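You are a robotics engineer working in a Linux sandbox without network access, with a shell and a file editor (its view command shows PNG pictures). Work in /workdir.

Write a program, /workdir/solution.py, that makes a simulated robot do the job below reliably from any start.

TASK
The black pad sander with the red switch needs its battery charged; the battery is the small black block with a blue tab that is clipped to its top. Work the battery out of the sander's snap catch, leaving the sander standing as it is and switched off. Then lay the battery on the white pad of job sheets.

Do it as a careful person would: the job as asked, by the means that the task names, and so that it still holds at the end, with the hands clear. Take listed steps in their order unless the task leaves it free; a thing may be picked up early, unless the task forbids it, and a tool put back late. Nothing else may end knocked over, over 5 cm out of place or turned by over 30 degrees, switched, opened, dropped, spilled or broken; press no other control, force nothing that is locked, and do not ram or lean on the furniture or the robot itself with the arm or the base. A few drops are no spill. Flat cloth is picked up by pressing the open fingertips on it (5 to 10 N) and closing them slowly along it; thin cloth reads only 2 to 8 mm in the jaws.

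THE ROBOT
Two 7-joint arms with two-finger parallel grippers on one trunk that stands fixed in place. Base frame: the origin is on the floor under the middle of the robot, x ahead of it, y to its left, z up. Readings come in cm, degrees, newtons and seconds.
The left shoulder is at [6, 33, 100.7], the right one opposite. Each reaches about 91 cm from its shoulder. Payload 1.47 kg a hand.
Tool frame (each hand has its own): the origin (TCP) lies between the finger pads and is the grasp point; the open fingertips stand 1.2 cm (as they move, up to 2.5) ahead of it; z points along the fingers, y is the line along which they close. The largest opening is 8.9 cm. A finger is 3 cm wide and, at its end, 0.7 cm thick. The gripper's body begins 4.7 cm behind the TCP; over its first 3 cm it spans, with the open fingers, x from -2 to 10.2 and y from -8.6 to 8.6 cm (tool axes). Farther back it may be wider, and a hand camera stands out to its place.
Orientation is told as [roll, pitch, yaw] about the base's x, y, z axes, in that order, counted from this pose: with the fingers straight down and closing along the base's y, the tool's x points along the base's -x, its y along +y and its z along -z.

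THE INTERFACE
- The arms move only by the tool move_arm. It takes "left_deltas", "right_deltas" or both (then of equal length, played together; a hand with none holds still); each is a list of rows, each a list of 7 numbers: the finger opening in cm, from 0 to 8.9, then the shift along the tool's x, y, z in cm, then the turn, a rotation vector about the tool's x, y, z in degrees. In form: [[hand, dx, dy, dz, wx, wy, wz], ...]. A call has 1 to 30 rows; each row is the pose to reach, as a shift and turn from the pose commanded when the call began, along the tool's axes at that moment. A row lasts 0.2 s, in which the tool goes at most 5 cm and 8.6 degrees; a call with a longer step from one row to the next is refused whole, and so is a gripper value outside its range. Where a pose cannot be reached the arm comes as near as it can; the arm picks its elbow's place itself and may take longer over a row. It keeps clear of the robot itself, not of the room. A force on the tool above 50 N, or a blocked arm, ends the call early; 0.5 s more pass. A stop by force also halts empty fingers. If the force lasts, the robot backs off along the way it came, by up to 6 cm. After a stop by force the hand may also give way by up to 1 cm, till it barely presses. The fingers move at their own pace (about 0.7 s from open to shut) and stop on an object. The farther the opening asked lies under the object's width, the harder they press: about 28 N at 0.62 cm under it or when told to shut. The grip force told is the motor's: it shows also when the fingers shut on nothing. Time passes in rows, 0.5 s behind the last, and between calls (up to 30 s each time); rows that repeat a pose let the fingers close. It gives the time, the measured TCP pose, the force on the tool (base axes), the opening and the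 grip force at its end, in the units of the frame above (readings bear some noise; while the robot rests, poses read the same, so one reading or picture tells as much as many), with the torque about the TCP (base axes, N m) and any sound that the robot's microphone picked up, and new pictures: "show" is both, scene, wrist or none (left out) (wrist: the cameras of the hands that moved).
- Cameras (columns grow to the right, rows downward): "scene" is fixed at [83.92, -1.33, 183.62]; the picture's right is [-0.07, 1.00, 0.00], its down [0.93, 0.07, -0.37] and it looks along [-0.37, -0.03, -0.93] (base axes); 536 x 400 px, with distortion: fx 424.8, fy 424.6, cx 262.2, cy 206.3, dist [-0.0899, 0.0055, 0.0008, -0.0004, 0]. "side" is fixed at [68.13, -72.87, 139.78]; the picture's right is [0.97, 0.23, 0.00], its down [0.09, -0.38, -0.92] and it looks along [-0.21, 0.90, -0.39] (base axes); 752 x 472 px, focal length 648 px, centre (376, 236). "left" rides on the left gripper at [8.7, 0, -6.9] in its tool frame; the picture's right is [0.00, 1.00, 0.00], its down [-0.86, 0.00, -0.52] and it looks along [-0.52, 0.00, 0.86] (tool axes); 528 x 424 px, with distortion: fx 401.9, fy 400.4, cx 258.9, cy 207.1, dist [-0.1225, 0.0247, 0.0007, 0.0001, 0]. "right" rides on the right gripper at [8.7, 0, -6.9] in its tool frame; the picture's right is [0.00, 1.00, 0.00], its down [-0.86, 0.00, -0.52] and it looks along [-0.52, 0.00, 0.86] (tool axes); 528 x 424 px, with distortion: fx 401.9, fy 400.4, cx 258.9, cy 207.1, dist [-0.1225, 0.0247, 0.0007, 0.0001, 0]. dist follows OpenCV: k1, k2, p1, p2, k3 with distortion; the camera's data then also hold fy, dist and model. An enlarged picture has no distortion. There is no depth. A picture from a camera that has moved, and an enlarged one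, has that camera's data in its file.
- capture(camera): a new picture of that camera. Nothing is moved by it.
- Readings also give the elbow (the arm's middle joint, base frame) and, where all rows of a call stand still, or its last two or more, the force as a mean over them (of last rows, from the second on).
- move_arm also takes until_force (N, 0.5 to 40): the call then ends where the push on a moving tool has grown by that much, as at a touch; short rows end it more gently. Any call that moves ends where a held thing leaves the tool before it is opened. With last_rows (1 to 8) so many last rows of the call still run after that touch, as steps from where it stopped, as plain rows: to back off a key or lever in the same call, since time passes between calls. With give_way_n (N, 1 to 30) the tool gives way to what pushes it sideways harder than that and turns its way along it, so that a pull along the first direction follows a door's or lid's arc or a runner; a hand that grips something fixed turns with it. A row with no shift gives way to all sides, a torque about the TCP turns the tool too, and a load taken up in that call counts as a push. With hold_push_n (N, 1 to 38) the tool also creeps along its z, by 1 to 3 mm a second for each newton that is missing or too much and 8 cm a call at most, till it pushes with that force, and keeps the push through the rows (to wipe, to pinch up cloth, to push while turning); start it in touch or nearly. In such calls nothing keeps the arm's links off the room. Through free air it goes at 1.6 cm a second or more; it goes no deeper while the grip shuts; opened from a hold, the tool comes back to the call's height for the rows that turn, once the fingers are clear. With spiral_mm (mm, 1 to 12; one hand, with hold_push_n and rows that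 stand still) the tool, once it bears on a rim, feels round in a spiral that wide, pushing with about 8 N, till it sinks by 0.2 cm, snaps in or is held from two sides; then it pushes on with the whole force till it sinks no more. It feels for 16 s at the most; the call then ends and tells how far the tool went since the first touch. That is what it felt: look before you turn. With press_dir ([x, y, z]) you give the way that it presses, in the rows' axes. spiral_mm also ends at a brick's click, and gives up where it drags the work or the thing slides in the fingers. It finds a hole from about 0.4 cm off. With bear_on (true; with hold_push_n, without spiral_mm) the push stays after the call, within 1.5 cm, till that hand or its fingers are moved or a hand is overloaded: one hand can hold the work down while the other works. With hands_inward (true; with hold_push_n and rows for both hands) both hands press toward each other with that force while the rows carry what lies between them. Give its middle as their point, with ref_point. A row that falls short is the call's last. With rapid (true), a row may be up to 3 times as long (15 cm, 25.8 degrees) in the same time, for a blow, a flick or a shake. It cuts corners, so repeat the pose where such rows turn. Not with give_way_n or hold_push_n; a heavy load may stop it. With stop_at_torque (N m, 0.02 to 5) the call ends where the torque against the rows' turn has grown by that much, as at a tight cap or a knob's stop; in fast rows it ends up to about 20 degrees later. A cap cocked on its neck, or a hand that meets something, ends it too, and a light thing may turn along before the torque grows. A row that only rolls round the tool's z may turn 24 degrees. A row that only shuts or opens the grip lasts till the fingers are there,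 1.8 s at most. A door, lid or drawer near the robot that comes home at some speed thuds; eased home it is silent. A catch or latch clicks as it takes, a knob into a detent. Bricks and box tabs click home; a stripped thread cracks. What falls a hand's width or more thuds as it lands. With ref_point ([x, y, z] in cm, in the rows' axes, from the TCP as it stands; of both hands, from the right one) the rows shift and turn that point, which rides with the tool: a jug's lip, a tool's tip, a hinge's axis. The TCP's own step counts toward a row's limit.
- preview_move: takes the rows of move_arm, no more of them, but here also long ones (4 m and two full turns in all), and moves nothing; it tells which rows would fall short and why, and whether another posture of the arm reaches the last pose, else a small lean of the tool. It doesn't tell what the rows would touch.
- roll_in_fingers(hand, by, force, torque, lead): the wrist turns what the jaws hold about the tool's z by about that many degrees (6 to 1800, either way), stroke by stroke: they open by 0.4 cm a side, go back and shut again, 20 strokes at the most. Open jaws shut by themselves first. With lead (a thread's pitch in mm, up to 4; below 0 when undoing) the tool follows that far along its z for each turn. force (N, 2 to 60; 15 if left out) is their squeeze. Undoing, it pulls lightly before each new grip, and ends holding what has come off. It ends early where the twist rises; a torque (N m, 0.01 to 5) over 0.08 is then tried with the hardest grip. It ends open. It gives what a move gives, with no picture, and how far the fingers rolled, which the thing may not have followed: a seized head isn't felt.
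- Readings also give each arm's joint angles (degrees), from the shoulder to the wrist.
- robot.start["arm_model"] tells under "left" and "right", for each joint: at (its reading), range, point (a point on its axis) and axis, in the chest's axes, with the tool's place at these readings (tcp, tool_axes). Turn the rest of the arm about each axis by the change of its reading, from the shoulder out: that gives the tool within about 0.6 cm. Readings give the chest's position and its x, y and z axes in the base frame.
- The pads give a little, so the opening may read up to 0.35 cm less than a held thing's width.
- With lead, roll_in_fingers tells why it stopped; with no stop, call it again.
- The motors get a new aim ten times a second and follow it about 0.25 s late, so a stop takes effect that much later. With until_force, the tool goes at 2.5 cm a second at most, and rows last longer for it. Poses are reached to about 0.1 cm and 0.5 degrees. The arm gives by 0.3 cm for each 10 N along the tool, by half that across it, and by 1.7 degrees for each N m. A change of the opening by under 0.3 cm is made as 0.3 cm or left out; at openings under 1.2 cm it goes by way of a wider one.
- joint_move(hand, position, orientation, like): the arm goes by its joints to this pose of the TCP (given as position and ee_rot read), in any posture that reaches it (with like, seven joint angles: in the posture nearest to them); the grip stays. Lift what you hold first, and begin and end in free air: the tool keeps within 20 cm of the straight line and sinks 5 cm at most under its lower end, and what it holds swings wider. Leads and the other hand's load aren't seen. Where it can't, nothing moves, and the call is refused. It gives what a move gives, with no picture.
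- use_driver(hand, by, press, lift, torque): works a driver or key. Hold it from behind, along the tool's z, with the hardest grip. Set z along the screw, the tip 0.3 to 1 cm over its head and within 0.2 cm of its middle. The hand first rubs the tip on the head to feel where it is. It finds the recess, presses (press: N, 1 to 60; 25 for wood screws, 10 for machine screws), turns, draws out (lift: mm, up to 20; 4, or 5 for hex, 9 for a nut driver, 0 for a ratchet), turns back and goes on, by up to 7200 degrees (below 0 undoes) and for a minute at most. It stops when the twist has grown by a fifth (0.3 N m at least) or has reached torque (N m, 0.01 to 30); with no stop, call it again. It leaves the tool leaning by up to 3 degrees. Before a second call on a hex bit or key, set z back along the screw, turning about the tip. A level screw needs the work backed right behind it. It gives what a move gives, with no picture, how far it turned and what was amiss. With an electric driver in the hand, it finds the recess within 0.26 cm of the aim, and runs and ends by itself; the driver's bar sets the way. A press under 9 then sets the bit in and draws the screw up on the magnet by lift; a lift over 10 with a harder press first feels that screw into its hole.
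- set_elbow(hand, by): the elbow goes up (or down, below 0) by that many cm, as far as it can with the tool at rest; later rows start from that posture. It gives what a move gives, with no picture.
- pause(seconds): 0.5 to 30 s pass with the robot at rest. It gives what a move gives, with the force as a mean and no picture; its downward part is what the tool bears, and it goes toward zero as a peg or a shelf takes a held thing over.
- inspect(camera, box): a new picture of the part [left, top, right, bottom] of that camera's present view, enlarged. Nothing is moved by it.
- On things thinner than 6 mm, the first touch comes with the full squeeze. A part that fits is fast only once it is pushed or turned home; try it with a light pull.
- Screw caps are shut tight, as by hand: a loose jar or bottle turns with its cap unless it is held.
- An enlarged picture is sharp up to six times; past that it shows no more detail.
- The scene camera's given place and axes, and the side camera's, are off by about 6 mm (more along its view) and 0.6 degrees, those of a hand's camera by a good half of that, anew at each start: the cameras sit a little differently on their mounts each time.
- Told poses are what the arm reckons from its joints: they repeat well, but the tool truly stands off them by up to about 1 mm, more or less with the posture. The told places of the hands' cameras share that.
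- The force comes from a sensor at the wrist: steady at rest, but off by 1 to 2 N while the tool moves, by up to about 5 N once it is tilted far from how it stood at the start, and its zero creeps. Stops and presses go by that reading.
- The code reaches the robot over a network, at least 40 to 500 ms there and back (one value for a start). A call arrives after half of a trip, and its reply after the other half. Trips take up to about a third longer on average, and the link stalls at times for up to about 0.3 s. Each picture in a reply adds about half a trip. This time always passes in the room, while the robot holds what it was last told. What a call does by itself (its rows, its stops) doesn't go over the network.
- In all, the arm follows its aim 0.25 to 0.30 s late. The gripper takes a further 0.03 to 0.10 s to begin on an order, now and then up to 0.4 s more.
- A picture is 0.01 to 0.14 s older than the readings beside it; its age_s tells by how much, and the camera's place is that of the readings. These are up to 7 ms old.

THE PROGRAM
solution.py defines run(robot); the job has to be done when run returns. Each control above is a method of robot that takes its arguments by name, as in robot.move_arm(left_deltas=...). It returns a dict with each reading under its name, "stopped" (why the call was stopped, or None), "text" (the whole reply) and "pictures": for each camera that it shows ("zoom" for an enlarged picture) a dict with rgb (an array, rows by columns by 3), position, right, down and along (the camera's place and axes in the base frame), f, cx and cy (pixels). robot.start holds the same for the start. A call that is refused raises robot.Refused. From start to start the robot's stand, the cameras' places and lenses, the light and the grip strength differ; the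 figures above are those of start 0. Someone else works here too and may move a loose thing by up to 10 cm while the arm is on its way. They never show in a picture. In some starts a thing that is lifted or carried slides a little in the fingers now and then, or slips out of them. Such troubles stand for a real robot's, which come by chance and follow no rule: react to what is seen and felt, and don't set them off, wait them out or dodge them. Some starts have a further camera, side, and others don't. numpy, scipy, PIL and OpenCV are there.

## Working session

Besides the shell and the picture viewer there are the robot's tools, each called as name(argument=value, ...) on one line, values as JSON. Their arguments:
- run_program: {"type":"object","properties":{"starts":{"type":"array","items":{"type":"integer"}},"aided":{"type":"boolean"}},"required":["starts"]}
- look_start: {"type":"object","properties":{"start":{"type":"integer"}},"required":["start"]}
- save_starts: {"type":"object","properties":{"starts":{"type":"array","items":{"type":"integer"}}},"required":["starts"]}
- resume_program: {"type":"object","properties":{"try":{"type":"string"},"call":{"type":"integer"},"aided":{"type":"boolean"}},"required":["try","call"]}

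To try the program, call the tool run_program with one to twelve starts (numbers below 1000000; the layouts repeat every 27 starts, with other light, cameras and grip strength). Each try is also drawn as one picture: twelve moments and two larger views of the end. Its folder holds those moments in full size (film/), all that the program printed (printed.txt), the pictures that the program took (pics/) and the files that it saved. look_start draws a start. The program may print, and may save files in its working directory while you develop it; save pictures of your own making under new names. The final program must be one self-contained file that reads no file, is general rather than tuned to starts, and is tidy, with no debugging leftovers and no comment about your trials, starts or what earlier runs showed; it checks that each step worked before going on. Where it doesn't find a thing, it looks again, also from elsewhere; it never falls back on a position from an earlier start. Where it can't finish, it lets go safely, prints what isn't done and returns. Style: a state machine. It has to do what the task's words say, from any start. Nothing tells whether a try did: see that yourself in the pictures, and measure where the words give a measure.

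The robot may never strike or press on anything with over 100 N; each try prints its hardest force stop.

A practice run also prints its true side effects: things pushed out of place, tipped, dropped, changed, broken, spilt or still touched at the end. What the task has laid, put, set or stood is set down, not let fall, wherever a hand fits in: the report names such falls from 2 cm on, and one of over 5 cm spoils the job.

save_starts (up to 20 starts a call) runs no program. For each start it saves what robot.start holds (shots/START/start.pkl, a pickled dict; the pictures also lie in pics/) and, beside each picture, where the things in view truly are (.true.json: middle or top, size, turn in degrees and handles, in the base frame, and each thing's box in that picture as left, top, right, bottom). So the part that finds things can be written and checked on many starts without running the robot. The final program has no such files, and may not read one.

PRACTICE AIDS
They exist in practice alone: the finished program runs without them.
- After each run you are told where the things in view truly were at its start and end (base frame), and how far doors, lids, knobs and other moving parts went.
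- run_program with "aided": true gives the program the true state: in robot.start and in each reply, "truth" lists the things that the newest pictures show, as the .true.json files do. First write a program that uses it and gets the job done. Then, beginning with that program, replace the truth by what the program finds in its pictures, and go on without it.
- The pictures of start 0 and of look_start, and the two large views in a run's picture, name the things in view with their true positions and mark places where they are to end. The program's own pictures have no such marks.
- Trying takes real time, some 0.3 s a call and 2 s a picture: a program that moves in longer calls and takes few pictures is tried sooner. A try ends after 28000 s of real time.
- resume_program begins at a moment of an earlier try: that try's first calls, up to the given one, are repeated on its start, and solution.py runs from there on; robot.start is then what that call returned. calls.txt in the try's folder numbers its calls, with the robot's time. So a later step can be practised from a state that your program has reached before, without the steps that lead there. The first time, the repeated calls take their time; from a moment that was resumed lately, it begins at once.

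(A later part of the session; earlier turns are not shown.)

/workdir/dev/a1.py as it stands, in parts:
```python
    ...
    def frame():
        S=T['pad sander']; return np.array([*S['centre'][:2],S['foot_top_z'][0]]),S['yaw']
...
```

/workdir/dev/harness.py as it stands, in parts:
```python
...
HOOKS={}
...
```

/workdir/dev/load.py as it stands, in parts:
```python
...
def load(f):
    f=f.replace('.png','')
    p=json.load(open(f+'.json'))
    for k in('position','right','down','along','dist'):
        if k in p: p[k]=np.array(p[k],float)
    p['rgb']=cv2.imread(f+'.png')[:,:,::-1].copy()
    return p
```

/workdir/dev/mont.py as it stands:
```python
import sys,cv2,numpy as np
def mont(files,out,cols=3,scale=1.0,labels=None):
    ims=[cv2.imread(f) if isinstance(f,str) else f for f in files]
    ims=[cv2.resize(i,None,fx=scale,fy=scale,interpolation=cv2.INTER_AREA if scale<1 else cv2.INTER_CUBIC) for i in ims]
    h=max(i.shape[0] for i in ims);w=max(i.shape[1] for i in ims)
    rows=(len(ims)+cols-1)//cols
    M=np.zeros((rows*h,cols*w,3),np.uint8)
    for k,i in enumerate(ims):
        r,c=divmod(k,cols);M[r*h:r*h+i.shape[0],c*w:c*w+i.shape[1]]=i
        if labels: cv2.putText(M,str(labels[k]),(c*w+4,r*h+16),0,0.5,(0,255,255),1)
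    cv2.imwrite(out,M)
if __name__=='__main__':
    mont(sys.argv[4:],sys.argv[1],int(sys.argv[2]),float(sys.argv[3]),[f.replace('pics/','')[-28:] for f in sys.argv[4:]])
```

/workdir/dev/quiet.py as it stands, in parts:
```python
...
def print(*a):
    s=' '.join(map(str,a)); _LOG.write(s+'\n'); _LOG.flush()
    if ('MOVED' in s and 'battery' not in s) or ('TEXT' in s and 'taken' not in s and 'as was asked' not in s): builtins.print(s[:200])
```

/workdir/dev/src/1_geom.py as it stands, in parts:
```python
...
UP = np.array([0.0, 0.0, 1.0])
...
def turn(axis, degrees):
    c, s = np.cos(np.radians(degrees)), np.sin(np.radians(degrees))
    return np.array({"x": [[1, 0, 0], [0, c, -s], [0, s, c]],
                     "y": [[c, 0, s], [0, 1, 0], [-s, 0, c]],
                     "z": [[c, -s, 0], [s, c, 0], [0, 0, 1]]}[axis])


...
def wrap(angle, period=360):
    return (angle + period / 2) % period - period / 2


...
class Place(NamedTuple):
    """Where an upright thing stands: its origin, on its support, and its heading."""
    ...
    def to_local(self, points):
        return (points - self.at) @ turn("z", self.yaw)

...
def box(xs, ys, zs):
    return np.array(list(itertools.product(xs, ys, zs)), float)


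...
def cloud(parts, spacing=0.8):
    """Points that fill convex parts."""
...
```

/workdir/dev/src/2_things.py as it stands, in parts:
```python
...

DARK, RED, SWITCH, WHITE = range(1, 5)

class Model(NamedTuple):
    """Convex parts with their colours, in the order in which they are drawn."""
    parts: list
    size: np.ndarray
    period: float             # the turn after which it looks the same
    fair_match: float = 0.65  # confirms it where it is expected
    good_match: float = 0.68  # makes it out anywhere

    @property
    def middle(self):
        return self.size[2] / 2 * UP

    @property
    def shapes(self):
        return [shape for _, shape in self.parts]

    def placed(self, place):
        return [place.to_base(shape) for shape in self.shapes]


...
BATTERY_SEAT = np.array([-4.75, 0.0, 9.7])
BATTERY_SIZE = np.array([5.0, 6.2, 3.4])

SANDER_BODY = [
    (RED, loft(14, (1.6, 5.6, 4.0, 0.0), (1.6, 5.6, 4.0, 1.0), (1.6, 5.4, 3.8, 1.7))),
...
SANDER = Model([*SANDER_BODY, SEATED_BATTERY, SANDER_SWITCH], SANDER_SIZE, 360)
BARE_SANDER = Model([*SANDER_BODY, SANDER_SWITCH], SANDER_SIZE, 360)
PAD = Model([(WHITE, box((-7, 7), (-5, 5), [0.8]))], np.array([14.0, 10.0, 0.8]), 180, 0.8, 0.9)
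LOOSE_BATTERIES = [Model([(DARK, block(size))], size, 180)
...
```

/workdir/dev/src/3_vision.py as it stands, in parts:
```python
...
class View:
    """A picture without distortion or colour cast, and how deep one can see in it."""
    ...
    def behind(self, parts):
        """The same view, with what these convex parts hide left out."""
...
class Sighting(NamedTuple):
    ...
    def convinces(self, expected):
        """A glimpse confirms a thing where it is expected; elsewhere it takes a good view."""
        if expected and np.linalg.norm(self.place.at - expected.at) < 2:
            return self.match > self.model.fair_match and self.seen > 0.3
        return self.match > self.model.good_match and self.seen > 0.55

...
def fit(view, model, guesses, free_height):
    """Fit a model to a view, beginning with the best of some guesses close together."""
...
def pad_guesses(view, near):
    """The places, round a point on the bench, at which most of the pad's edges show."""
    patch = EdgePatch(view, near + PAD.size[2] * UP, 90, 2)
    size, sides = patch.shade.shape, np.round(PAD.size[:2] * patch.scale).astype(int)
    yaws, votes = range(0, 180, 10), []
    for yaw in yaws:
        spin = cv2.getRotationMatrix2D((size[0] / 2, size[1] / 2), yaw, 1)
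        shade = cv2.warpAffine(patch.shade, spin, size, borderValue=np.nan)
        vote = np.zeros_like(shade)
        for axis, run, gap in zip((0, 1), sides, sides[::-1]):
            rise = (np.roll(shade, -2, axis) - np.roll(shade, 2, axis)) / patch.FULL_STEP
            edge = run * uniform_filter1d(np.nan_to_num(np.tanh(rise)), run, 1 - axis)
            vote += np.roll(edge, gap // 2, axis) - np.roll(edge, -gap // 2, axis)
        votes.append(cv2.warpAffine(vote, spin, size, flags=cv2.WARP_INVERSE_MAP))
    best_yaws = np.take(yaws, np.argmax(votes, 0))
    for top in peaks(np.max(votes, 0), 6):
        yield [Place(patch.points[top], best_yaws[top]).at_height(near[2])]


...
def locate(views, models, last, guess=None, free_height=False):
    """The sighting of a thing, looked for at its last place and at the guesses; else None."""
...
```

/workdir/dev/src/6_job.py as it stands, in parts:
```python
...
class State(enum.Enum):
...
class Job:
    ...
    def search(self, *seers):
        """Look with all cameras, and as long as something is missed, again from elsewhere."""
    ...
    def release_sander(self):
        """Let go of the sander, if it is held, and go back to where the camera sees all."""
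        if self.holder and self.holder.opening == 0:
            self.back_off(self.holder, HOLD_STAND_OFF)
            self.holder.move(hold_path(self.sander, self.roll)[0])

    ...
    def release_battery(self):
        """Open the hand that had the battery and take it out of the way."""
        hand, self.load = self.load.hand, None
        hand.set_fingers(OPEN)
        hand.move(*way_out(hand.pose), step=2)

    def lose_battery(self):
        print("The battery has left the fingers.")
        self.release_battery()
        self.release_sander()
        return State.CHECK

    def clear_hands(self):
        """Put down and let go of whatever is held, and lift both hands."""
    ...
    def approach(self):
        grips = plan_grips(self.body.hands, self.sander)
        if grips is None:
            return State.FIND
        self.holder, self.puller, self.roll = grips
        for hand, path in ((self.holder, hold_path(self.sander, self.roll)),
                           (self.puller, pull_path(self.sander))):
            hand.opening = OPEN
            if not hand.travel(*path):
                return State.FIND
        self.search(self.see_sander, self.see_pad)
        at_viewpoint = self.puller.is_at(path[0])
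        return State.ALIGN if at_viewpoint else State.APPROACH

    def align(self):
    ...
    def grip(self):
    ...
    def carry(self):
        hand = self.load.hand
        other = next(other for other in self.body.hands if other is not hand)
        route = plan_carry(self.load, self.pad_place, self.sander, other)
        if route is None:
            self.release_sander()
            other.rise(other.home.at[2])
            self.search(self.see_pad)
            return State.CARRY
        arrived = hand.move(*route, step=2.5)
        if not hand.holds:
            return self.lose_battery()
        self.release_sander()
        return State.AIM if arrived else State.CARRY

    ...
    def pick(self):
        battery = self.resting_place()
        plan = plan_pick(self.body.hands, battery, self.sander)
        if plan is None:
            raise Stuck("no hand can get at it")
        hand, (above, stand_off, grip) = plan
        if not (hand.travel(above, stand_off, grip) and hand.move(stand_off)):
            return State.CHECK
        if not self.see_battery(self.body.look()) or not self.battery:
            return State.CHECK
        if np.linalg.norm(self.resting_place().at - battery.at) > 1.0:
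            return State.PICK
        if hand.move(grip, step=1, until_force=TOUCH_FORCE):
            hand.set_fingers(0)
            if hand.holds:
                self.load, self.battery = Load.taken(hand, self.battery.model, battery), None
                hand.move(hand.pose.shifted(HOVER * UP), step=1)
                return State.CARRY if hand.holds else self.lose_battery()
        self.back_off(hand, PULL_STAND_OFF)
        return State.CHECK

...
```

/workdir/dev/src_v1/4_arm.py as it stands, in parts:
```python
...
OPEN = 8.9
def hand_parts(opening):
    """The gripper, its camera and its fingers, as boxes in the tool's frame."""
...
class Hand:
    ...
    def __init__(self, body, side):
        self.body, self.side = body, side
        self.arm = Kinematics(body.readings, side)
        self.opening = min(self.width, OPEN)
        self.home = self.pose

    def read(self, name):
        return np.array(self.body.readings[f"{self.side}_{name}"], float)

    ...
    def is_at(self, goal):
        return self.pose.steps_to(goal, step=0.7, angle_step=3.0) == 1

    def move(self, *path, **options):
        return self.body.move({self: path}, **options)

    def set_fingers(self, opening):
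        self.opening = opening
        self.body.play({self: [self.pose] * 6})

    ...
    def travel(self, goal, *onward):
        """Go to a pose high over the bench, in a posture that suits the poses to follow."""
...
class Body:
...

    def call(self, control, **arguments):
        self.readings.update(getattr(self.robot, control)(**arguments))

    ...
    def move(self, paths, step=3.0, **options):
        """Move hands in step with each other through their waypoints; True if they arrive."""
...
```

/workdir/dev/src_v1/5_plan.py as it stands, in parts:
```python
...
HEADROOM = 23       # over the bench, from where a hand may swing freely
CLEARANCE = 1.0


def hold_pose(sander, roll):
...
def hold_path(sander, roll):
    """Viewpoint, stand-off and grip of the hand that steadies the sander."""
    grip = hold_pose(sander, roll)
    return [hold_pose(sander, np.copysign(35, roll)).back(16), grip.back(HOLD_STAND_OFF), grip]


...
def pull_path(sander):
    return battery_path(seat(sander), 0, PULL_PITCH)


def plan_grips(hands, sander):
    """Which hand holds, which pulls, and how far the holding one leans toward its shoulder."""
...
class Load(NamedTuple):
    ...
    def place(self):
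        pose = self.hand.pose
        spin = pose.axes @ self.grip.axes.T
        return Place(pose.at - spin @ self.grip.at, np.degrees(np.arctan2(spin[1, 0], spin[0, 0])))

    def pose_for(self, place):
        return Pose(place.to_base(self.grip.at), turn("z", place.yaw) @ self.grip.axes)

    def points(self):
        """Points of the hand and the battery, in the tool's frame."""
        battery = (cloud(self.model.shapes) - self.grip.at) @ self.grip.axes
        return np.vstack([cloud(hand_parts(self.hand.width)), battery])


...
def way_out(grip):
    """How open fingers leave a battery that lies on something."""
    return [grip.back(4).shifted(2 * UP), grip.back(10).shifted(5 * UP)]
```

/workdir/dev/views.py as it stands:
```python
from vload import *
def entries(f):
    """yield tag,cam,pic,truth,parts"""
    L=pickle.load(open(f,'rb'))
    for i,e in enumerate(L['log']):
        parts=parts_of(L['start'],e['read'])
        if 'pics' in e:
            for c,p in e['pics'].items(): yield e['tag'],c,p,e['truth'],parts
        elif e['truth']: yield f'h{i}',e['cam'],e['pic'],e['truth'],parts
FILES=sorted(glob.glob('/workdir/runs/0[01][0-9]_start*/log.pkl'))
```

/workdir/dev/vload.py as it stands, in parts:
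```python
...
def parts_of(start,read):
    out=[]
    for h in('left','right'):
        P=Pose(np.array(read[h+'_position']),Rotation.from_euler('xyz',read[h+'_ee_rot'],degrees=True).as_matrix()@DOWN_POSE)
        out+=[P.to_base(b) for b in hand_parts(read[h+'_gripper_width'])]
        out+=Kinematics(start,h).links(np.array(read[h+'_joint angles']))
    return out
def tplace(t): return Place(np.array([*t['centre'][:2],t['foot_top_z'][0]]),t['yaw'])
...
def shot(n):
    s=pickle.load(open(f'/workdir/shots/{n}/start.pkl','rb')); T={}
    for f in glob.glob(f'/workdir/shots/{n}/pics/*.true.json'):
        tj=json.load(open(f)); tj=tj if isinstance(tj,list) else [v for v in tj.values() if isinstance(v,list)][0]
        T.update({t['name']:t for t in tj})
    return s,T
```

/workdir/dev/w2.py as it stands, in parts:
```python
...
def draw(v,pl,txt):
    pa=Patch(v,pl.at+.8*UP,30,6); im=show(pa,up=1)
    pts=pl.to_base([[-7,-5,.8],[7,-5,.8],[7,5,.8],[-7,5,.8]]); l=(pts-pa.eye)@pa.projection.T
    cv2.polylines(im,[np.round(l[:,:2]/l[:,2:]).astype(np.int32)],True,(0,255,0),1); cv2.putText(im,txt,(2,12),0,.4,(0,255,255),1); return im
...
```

View /workdir/dev/m1.png

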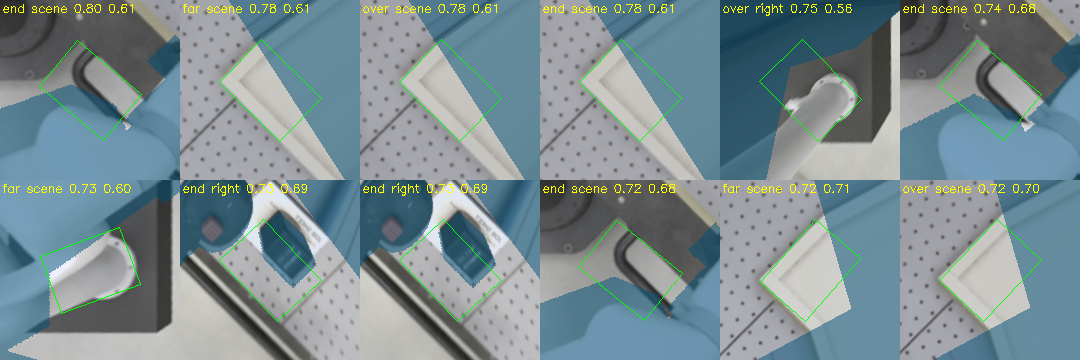

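```bash
cd /workdir; python3 - <<'EOF'
p='dev/src/3_vision.py'; s=open(p).read()
s=s.replace("self.model.good_match and self.seen > 0.55","self.model.good_match and self.seen > self.model.good_view")
open(p,'w').write(s)
p='dev/src/2_things.py'; s=open(p).read()
s=s.replace('''  # makes it out anywhere
''','''  # makes it out anywhere,
    good_view: float = 0.55   # if this much of its outline is seen
''').replace('''PAD = Model([(WHITE, box((-7, 7), (-5, 5), [0.8]))], np.array([14.0, 10.0, 0.8]), 180, 0.8, 0.9)''','''PAD = Model([], PAD_SIZE, 180, fair_match=0.8, good_match=0.9, good_view=0.65)''').replace("DARK, RED, SWITCH, WHITE = range(1, 5)","DARK, RED, SWITCH = range(1, 4)").replace('''BATTERY_SIZE = np.array([5.0, 6.2, 3.4])
''','''BATTERY_SIZE = np.array([5.0, 6.2, 3.4])
PAD_SIZE = np.array([14.0, 10.0, 0.8])
''')
open(p,'w').write(s)
EOF
sed -i 's/PAD\.size/PAD_SIZE/g' dev/src/*.py
cd dev; cat > w5.py <<'EOF'
from vload import *
from multiprocessing import Pool
cv2.setNumThreads(1)
def one(n):
    s,T=shot(n); P=tplace(T['pad sander']); D=tplace(T['pad of job sheets']); parts=parts_of(s,s); o=f'{n:3d}'
    V={c:View(p,parts) for c,p in s['pictures'].items()}
    for cams in (list(V),['scene','left','right']):
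        t=time.process_time(); vs=[V[c] for c in cams]
        S=locate(vs,[SANDER],None,switch_guesses,True); vs=[v.behind(SANDER.placed(S.place)) for v in vs]
        Q=locate(vs,[PAD],None,lambda v:pad_guesses(v,S.place.at))
        o+=f' | S{S.place.at-P.at} {wrap(S.place.yaw-P.yaw):.0f} P{(Q.place.at-D.at)[:2]} {wrap(Q.place.yaw-D.yaw,180):.0f} {time.process_time()-t:.1f}s'
    for c,v in V.items():
        v=v.behind(SANDER.placed(S.place)); al=[fit(v,PAD,g,False) for g in pad_guesses(v,S.place.at)]
        ok=[(q.match,q.seen) for q in al if np.linalg.norm((q.place.at-D.at)[:2])<3]; bad=[q.match for q in al if np.linalg.norm((q.place.at-D.at)[:2])>=3 and q.seen>.65]
        o+=' %s %.2f/%.2f/%.2f'%(c[:2],*max(ok,default=(0,0)),max(bad,default=0))
    return o
with Pool(2) as p: print(*p.map(one,range(27)),sep='\n')
EOF
python3 w5.py | tr -s ' '
```

```text
 0 | S[0.15 0.09 0.09] 1 P[0.03 0.2 ] 0 1.2s | S[-0.01 0.01 0.08] 1 P[-0.39 0.2 ] 0 0.8s sc 1.00/1.00/0.62 ri 0.00/0.00/0.54 le 1.00/1.00/0.62 si 1.00/0.90/0.39
 1 | S[-0.19 -0.18 0.16] 1 P[-0.09 -0.01] 0 1.1s | S[-0.03 -0.23 -0.03] 1 P[-0.14 -0.01] 0 0.8s sc 1.00/1.00/0.62 ri 0.00/0.00/0.63 le 1.00/1.00/0.71 si 1.00/0.95/0.49
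 2 | S[-0.2 -0. 0.12] 1 P[-0.49 0.07] 0 1.1s | S[-0.25 -0.01 0.28] 1 P[-1. 0.05] 0 0.8s sc 1.00/1.00/0.67 ri 1.00/0.54/0.50 le 1.00/1.00/0.55 si 1.00/1.00/0.49
 3 | S[-0.47 -0.27 0.66] 2 P[-1.45 0.17] 0 1.1s | S[-0.47 -0.27 0.66] 2 P[-1.45 0.17] 0 0.7s sc 1.00/1.00/0.48 ri 0.00/0.00/0.54 le 1.00/1.00/0.53 si 0.00/0.00/0.54
 4 | S[ 0.3 0.28 -0.72] 2 P[-0.05 0.09] 1 1.1s | S[ 0.3 0.28 -0.72] 2 P[0.3 0.1] 0 0.7s sc 1.00/1.00/0.62 ri 0.00/0.00/0.65 le 1.00/1.00/0.64 si 1.00/1.00/0.46
 5 | S[ 0.21 -0.13 0.04] 2 P[ 0.3 -0.12] -0 1.2s | S[ 0.33 -0.17 -0.12] 2 P[ 0.5 -0.15] -0 0.9s sc 1.00/1.00/0.71 ri 0.00/0.00/0.65 le 1.00/1.00/0.70 si 1.00/1.00/0.52
 6 | S[-0.54 -0.06 -0.17] 2 P[-0.31 -0.21] 0 1.0s | S[-0.49 -0.42 -1.28] 1 P[-0.08 -0.25] 0 0.5s sc 1.00/1.00/0.50 ri 0.00/0.00/0.42 le 1.00/1.00/0.63 si 0.00/0.00/0.51
 7 | S[ 0.01 -0.46 -0.21] 1 P[-0.14 -0.18] 1 0.8s | S[ 0.21 -0.51 -0.41] 1 P[-0.38 -0.14] -0 0.6s sc 1.00/1.00/0.69 ri 0.65/0.69/0.63 le 1.00/0.95/0.48 si 1.00/0.93/0.52
 8 | S[-0.43 0.12 0.1 ] 1 P[-0.28 -0.32] -1 1.0s | S[-0.41 0.06 -0.09] 1 P[-0.44 -0.34] -1 0.5s sc 1.00/1.00/0.60 ri 0.00/0.00/0.52 le 1.00/1.00/0.52 si 1.00/0.94/0.51
 9 | S[ 0.26 -0.36 -0.29] 2 P[ 0.53 -0.3 ] 1 1.1s | S[ 0.62 -0.36 -0.65] -1 P[ 0.78 -0.29] -0 0.8s sc 1.00/1.00/0.52 ri 0.00/0.00/0.65 le 1.00/1.00/0.60 si 1.00/0.97/0.50
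 10 | S[-0.04 -0.17 0.18] -0 P[ 0.43 -0.76] -1 1.1s | S[-0.04 -0.17 0.18] -0 P[ 0.43 -0.76] -1 0.5s sc 1.00/1.00/0.68 ri 0.00/0.00/0.52 le 1.00/1.00/0.64 si 0.00/0.00/0.67
 11 | S[ 0.17 0.51 -0.24] 2 P[0.06 0.15] 0 1.0s | S[ 0.59 0.53 -0.55] 2 P[0.27 0.18] -1 0.6s sc 1.00/1.00/0.49 ri 0.00/0.00/0.66 le 1.00/1.00/0.62 si 1.00/0.82/0.47
 12 | S[ 0.06 -0.1 0.57] 1 P[-0.09 -0.13] 0 1.0s | S[ 0.57 -0.09 0.13] 0 P[0.25 0. ] -0 0.6s sc 1.00/1.00/0.50 ri 0.00/0.00/0.52 le 1.00/1.00/0.59 si 1.00/0.69/0.53
 13 | S[ 0.08 -0.03 -0.14] 1 P[ 0.4 -0.61] -0 0.9s | S[ 0.21 -0.07 -0.25] 1 P[ 0.56 -0.64] -0 0.6s sc 1.00/1.00/0.73 ri 0.00/0.00/0.65 le 1.00/1.00/0.63 si 1.00/1.00/0.55
 14 | S[ 0.49 -0.2 0.34] 1 P[ 0.27 -0.47] -0 0.9s | S[ 0.6 -0.3 0.46] 1 P[ 0.07 -0.51] 0 0.7s sc 1.00/1.00/0.68 ri 0.00/0.00/0.60 le 1.00/1.00/0.51 si 0.00/0.00/0.52
 15 | S[ 0.96 -0.09 -0.22] -0 P[0.81 0.01] 0 1.0s | S[ 0.96 -0.09 -0.22] -0 P[0.81 0.01] 0 0.5s sc 1.00/1.00/0.65 ri 0.00/0.00/0.61 le 1.00/1.00/0.63 si 0.00/0.00/0.71
 16 | S[-0.21 -0.22 0.22] 1 P[-0.46 -0.38] 0 1.1s | S[-0.65 -0.34 0.56] 1 P[-1.21 -0.34] -0 0.7s sc 1.00/1.00/0.59 ri 0.00/0.00/0.59 le 1.00/1.00/0.58 si 1.00/0.90/0.63
 17 | S[ 0.22 -0.25 0.08] 1 P[0.38 0.04] 0 1.3s | S[ 0.82 -0.43 -0.66] 0 P[ 0.74 -0.09] -0 0.9s sc 1.00/1.00/0.70 ri 0.00/0.00/0.69 le 1.00/1.00/0.58 si 1.00/0.60/0.66
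 18 | S[-0.4 -0.07 0.87] 1 P[-0.73 -0.52] 1 1.2s | S[-0.41 -0.09 0.95] 1 P[-0.79 -0.52] 0 0.7s sc 1.00/1.00/0.82 ri 0.00/0.00/0.56 le 1.00/1.00/0.66 si 0.99/0.79/0.54
 19 | S[-0.12 0.61 -0.18] 2 P[-0.4 0.26] 0 1.0s | S[-0.22 0.59 0.12] 2 P[-0.94 0.33] 0 0.6s sc 1.00/1.00/0.55 ri 0.00/0.00/0.60 le 1.00/1.00/0.66 si 1.00/0.72/0.48
 20 | S[-0.34 -0.2 -0.38] 1 P[-0.02 0.54] 0 1.1s | S[-0.34 -0.2 -0.38] 1 P[-0.39 0.58] 0 0.6s sc 1.00/1.00/0.55 ri 0.00/0.00/0.53 le 1.00/1.00/0.67 si 1.00/0.94/0.60
 21 | S[-0.2 0.56 -0.03] 1 P[-0.32 0.39] -0 1.0s | S[-0.04 0.54 -0.24] 1 P[-0.58 0.19] -1 0.8s sc 1.00/1.00/0.55 ri 0.00/0.00/0.54 le 1.00/1.00/0.60 si 1.00/0.93/0.50
 22 | S[-0.05 0.15 0.01] 1 P[-0.02 0.26] 0 0.8s | S[-0.14 0.13 0.21] 1 P[-0.44 0.25] -0 0.5s sc 1.00/1.00/0.62 ri 0.00/0.00/0.51 le 1.00/1.00/0.58 si 1.00/1.00/0.44
 23 | S[-0.36 -0.02 0.13] 1 P[-1.04 0.43] -0 1.0s | S[-0.41 0.01 0.09] 1 P[-1.12 0.42] -0 0.6s sc 1.00/1.00/0.53 ri 0.00/0.00/0.54 le 1.00/1.00/0.59 si 0.00/0.00/0.51
 24 | S[-0.39 0.08 -0.07] 1 P[-0.3 0.24] -1 1.1s | S[-0.39 0.08 -0.07] 1 P[-0.65 0.35] -1 0.8s sc 1.00/1.00/0.50 ri 0.00/0.00/0.55 le 1.00/1.00/0.61 si 1.00/1.00/0.50
 25 | S[0.18 0.15 0.36] 3 P[0.29 0.3 ] -1 0.9s | S[ 0.72 0.16 -0.61] 2 P[ 0.71 -0. ] -0 0.6s sc 1.00/1.00/0.41 ri 0.00/0.00/0.58 le 1.00/1.00/0.61 si 0.00/0.00/1.00
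 26 | S[-0.39 -0.13 0.03] 1 P[-0.33 0.11] 0 1.3s | S[-0.25 -0.08 0.16] 0 P[-0.84 0.22] -0 1.0s sc 1.00/1.00/0.58 ri 0.00/0.00/0.52 le 1.00/1.00/0.55 si 1.00/0.81/0.52
```

```bash
cd /workdir/dev; cat > w6.py <<'EOF'
from w2 import *
ims=[]
for n,c in((25,'side'),(18,'scene'),(3,'side'),(15,'side')):
    s,T=shot(n); P=tplace(T['pad sander']); D=tplace(T['pad of job sheets']); v=View(s['pictures'][c],parts_of(s,s)).behind(SANDER.placed(P))
    q=max([fit(v,PAD,g,False) for g in pad_guesses(v,P.at)],key=lambda q:q.match*(q.seen>.65)); print(q.place,q.match,q.seen,D,v.eye)
    ims+=[cv2.resize(draw(v,q.place,f'{n}'),None,fx=1.5,fy=1.5),cv2.resize(s['pictures'][c]['rgb'][:,:,::-1],(400,270))]
mont(ims,'m1.png',4,.8)
EOF
python3 w6.py
```

```text
Place(at=array([70.69,  6.68, 92.  ]), yaw=np.float64(44.56)) 1.0 1.0 Place(at=array([70.7,  4.3, 92. ]), yaw=-135.0) [ 74.53 -69.51 126.9 ]
Place(at=array([70.  ,  3.38, 92.  ]), yaw=np.float64(45.519999999999996)) 1.0 1.0 Place(at=array([70.7,  4.3, 92. ]), yaw=-135.0) [ 66.15   1.71 184.01]
Place(at=array([57.25, -3.62, 92.  ]), yaw=np.float64(42.0)) 0.509952704111735 1.0 Place(at=array([77.8,  4.3, 92. ]), yaw=-135.0) [ -79.95 -141.84  158.82]
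Place(at=array([35.37,  3.6 , 92.  ]), yaw=np.float64(44.0)) 0.5136174046716024 0.8958333333333334 Place(at=array([74.2,  7.8, 92. ]), yaw=-135.0) [  3.94 -57.48 123.14]
```

View /workdir/dev/m1.png

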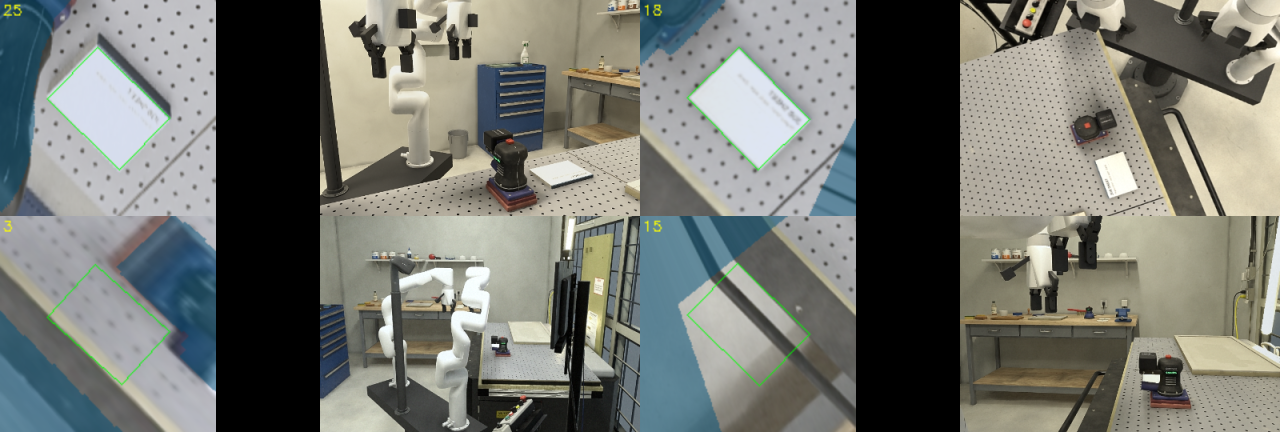

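```bash
cd /workdir; cat runs/011_start0/trace.txt | cut -c1-210 | head -60
```

```text
   0.0 s  find the sander and the pad
   cpu 1.7  S[0.05 0.16 0.1 ] 0.8  P[-0.08 -0.27  0.1 ] 0.5
   0.0 s  bring the hands near the sander
      joint_move 7.3 right [62.82, -19.43, 115.42] [-35.4, -8.1, 141.4] F[-0.4, 0.1, -0.8] w8.88 J[10.  6. -8. 90. 34. 69. 35.] []
      joint_move 10.2 left [55.62, 0.88, 115.35] [0.1, 55.0, 135.7] F[0.8, -1.3, 2.0] w8.88 J[ 37. -10.  -4. 122.  33.  16. -39.] []
   cpu 1.8  S[0.09 0.13 0.25] 0.2  P[ 0.02 -0.03  0.25] -0.0
  10.2 s  line the hands up with the sander
      move_arm 15.0 left [57.43, -0.77, 109.88] [-0.1, 55.0, 135.5] F[1.0, -1.2, 1.5] w8.88 J[ 41.  -2.  -5. 121.  48.   9. -53.] right [67.27, -12.55, 109.7] [-10.1, -10.0, 137.0] F[-0.7, -0.7, 0.8] w8.88 J[16
   cpu 0.6  S[0.12 0.09 0.36] 1.0  P[ 0.02 -0.03  0.36] -0.0
  15.0 s  take hold of the sander
      move_arm 19.6 right [67.29, -10.91, 102.91] [-10.2, -10.0, 137.5] F[0.1, -0.2, 0.2] w8.88 J[19. 35. -7. 60. 18. 83. 55.] []
      move_arm 22.2 right [67.3, -10.99, 102.9] [-9.9, -9.8, 137.7] F[1.0, 0.6, 0.1] w7.45 J[19. 35. -7. 59. 18. 83. 55.] []
   cpu 0.1  S[ 0.12 -0.05  0.36] -0.0  P[ 0.02 -0.03  0.36] -0.0
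  22.2 s  grip the battery
      move_arm 26.9 left [62.63, -5.99, 104.78] [-0.1, 54.9, 136.8] F[1.0, -1.5, 2.9] w8.88 J[ 39.  15.  -1. 108.  57.   5. -59.] []
      move_arm 29.2 left [62.62, -6.04, 104.78] [-0.1, 54.9, 136.5] F[-2.6, -0.2, 2.1] w6.19 J[ 39.  15.  -1. 107.  57.   5. -60.] []
   cpu 0.1  S[0.09 0.17 0.36] 0.9  P[ 0.02 -0.03  0.36] -0.0
  29.2 s  pull the battery out of the catch
      move_arm 33.2 left [62.63, -5.97, 108.82] [-0.1, 54.9, 136.6] F[0.4, -1.6, 0.5] w6.19 J[ 44.  12.  -7. 106.  44.   9. -47.] ['heard: pop']
   cpu 0.0  S[0.22 0.03 0.36] 0.9  P[ 0.02 -0.03  0.36] -0.0
  33.2 s  carry the battery to the pad
      move_arm 36.1 left [77.62, 4.36, 98.84] [-0.1, 54.9, 136.6] F[0.7, -1.1, -0.5] w6.19 J[ 22.  35.  -2.  84.  68.  20. -79.] []
      move_arm 38.3 right [67.31, -11.0, 102.89] [-10.2, -9.7, 137.5] F[-0.4, -0.5, 0.1] w8.88 J[19. 35. -7. 60. 18. 82. 55.] []
      move_arm 39.9 right [67.37, -12.62, 109.66] [-10.2, -9.7, 137.6] F[0.0, 0.3, -0.5] w8.88 J[15. 41. -6. 38. 18. 98. 57.] []
      move_arm 41.6 right [63.14, -19.43, 115.7] [-35.4, -8.2, 142.7] F[0.5, -0.2, -0.2] w8.88 J[ 8.  7. -6. 88. 35. 70. 34.] []
   cpu 0.1  S[0.15 0.1  0.36] 1.9  P[ 0.02 -0.03  0.36] -0.0
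  41.6 s  see the pad under the battery
   cpu 0.6  S[0.15 0.1  0.36] 1.9  P[ 0.02 -0.03  0.36] -0.0
  41.6 s  set the battery down
      move_arm 46.9 left [77.63, 4.31, 95.87] [-0.3, 55.0, 136.4] F[1.1, -1.4, 2.0] w6.19 J[ 20.  38.   1.  84.  72.  18. -85.] ['stopped in row 13 (left hand): the force on the tool changed by as much as was a
      move_arm 49.5 left [77.63, 4.31, 95.87] [-0.3, 55.0, 136.5] F[0.8, -1.3, 2.2] w8.85 J[ 20.  38.   1.  84.  72.  18. -85.] []
      move_arm 52.0 left [71.63, 9.98, 106.56] [-0.3, 55.0, 136.5] F[0.7, -1.4, 1.8] w8.85 J[ 19.  16.  -3. 100.  63.  25. -76.] []
   cpu 0.0  S[0.15 0.1  0.36] 1.9  P[ 0.02 -0.03  0.36] -0.0
  52.0 s  find where the battery lies
   cpu 4.3  S[-0.22  0.21  0.36] 0.7  P[-0.07  0.02  0.36] -0.5  B[ 0.18 -0.06] 4.4 [5.  6.2 3.4] tilt 0
Done: the battery lies on the pad.
      move_arm 59.3 left [71.67, 9.97, 120.68] [-0.2, 54.8, 136.5] F[1.0, -1.5, 1.6] w8.85 J[ 21.  12.  -8.  86.  42.  38. -52.] []
      move_arm 60.6 right [63.15, -19.53, 124.55] [-35.2, -8.2, 142.6] F[0.3, 0.1, 0.1] w8.88 J[ 6. 12. -7. 67. 34. 84. 42.] []
```

```bash
cd /workdir; python3 - <<'EOF'
p='dev/src/5_plan.py'; s=open(p).read()
s=s.replace('''        """Points of the hand and the battery, in the tool's frame."""
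        battery = (cloud(self.model.shapes) - self.grip.at) @ self.grip.axes
        return np.vstack([cloud(hand_parts(self.hand.width)), battery])
''','''        """Points of the hand and the battery, in the tool's frame, with room for it to slide."""
        battery = cloud([np.vstack([shape, shape - SAG * UP]) for shape in self.model.shapes])
        return np.vstack([cloud(hand_parts(self.hand.width)),
                          (battery - self.grip.at) @ self.grip.axes])
''').replace("CLEARANCE = 1.0\n","CLEARANCE = 1.0\nSAG = 1.5           # by how much the battery may slide down in the fingers\n")
open(p,'w').write(s)
p='dev/src/4_arm.py'; s=open(p).read()
s=s.replace("self.opening = min(self.width, OPEN)","self.opening = OPEN")
open(p,'w').write(s)
p='dev/src/6_job.py'; s=open(p).read()
s=s.replace('''        for hand, path in ((self.holder, hold_path(self.sander, self.roll)),
                           (self.puller, pull_path(self.sander))):
            hand.opening = OPEN
            if not hand.travel(*path):
                return State.FIND
        self.search(self.see_sander, self.see_pad)
        at_viewpoint = self.puller.is_at(path[0])
        return State.ALIGN if at_viewpoint else State.APPROACH
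''','''        holding, pulling = hold_path(self.sander, self.roll), pull_path(self.sander)
        if not (self.holder.travel(*holding) and self.puller.travel(*pulling)):
            return State.FIND
        self.search(self.see_sander, self.see_pad)
        return State.ALIGN if self.puller.is_at(pulling[0]) else State.APPROACH
''')
s=s.replace('''        print("The battery has left the fingers.")
        self.release_battery()
        self.release_sander()
''','''        print("The battery has left the fingers.")
        hand, self.load = self.load.hand, None
        hand.move(*way_out(hand.pose), step=2)
        hand.set_fingers(OPEN)
        self.release_sander()
''')
s=s.replace('''        hand, (above, stand_off, grip) = plan
        if not''','''        hand, (above, stand_off, grip) = plan
        other = self.body.other(hand)
        if not other.is_at(other.home):
            other.travel(other.home)
        if not''')
s=s.replace('''        other = next(other for other in self.body.hands if other is not hand)
''','''        other = self.body.other(hand)
''')
open(p,'w').write(s)
p='dev/src/4_arm.py'; s=open(p).read()
s=s.replace('''    def call(self, control''','''    def other(self, hand):
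        return next(other for other in self.hands if other is not hand)

    def call(self, control''')
open(p,'w').write(s)
EOF
cat > dev/stage.py <<'EOF'

# ======== dev staging
def nosd(job,spy): job.body.cameras=[c for c in job.body.cameras if c!='side']
def shift_belief(job,ds=None,dp=None,dyaw=0):
    R=turn('z',job.sander.yaw)
    if dp is not None: job.pad=job.pad._replace(place=Place(job.pad.place.at+R@[*dp,0],job.pad.place.yaw+dyaw))
    if ds is not None: job.sander=Place(job.sander.at+R@[*ds,0],job.sander.yaw+dyaw)
def belief(ds=None,dp=None,dyaw=0): return lambda job,spy: shift_belief(job,ds,dp,dyaw)
def belief_hands(ds,dyaw=0):
    def h(job,spy):
        shift_belief(job,ds,None,dyaw); g=plan_grips(job.body.hands,job.sander); job.roll=g[2]
        job.body.move({job.holder:[hold_path(job.sander,job.roll)[1]],job.puller:[pull_path(job.sander)[1]]})
    return h
def drop(job,hand,w=None):
    z=[[0.]*6]
    job.body.call('move_arm',**{hand.side+'_deltas':[[w or 8.9,0,0,0,0,0,0]]*5})
    job.body.call('move_arm',**{hand.side+'_deltas':[[0,0,0,0,0,0,0]]*6})
def slip(share,w=None,away=None):
    def h(job,spy):
        play=job.body.play
        def p(poses,**o):
            job.body.play=play; hand=job.load.hand; own=poses[hand]; k=max(1,round(share*len(own)))
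            play({hand:own[:k]},**o); print('STAGED slip at',job.sander.to_local(job.load.place.at))
            job.body.call('move_arm',**{hand.side+'_deltas':[[w or 8.9,0,0,0,0,0,0]]*5})
            if away: job.body.call('move_arm',**{hand.side+'_deltas':[[8.9,0,0,-away*i/4,0,0,0] for i in(1,2,3,4)]})
            job.body.call('move_arm',**{hand.side+'_deltas':[[0,0,0,0,0,0,0]]*6})
            job.body.readings['stopped']='staged'
        job.body.play=p
    return h
def misplace(d,dyaw=0):
    def h(job,spy):
        L=job.load; P=L.place
        L.hand.move(L.pose_for(Place(P.at+turn('z',job.sander.yaw)@[*d,0],P.yaw+dyaw)))
    return h
def blind(n):
    def h(job,spy):
        f=job.see_sander; c=[n]
        def g(v):
            c[0]-=1
            return f(v) if c[0]<0 else False
        job.see_sander=g
    return h
def both(*hs): return lambda job,spy:[h(job,spy) for h in hs]
_run=run
def run(robot):
    key=tuple(np.round(robot.start['pictures']['scene']['position'],1).tolist())
    HOOKS.update(SCEN.get(KEYS.get(key),{}))
    _run(robot)
EOF
cd dev; python3 - <<'EOF'
from vload import *
K={tuple(np.round(shot(n)[0]['pictures']['scene']['position'],1).tolist()):n for n in range(27)}
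print(len(K)); open('keys.py','w').write(f'\nKEYS={K!r}\n')
EOF
cat > scen.py <<'EOF'
SCEN={
0:dict(FIND=nosd,PULL=slip(1.0)),
1:dict(FIND=nosd,CARRY=slip(0.2)),
2:dict(FIND=nosd,CARRY=slip(0.4)),
3:dict(FIND=nosd,CARRY=slip(0.6)),
4:dict(FIND=nosd,CARRY=slip(0.8)),
5:dict(FIND=nosd,CARRY=slip(1.0)),
6:dict(PULL=slip(0.07,away=6)),
7:dict(FIND=nosd,LAY=misplace((0,9))),
8:dict(LAY=misplace((7,0),20)),
9:dict(FIND=nosd,CARRY=belief(dp=(5,8))),
10:dict(FIND=nosd,HOLD=belief_hands((0,4.5))),
11:dict(FIND=both(nosd,blind(3)),ALIGN=belief(ds=(-7,-7))),
}
EOF
cd ..; dev/build.sh harness.py stage.py keys.py scen.py
```

```text
27
1244 solution.py
```

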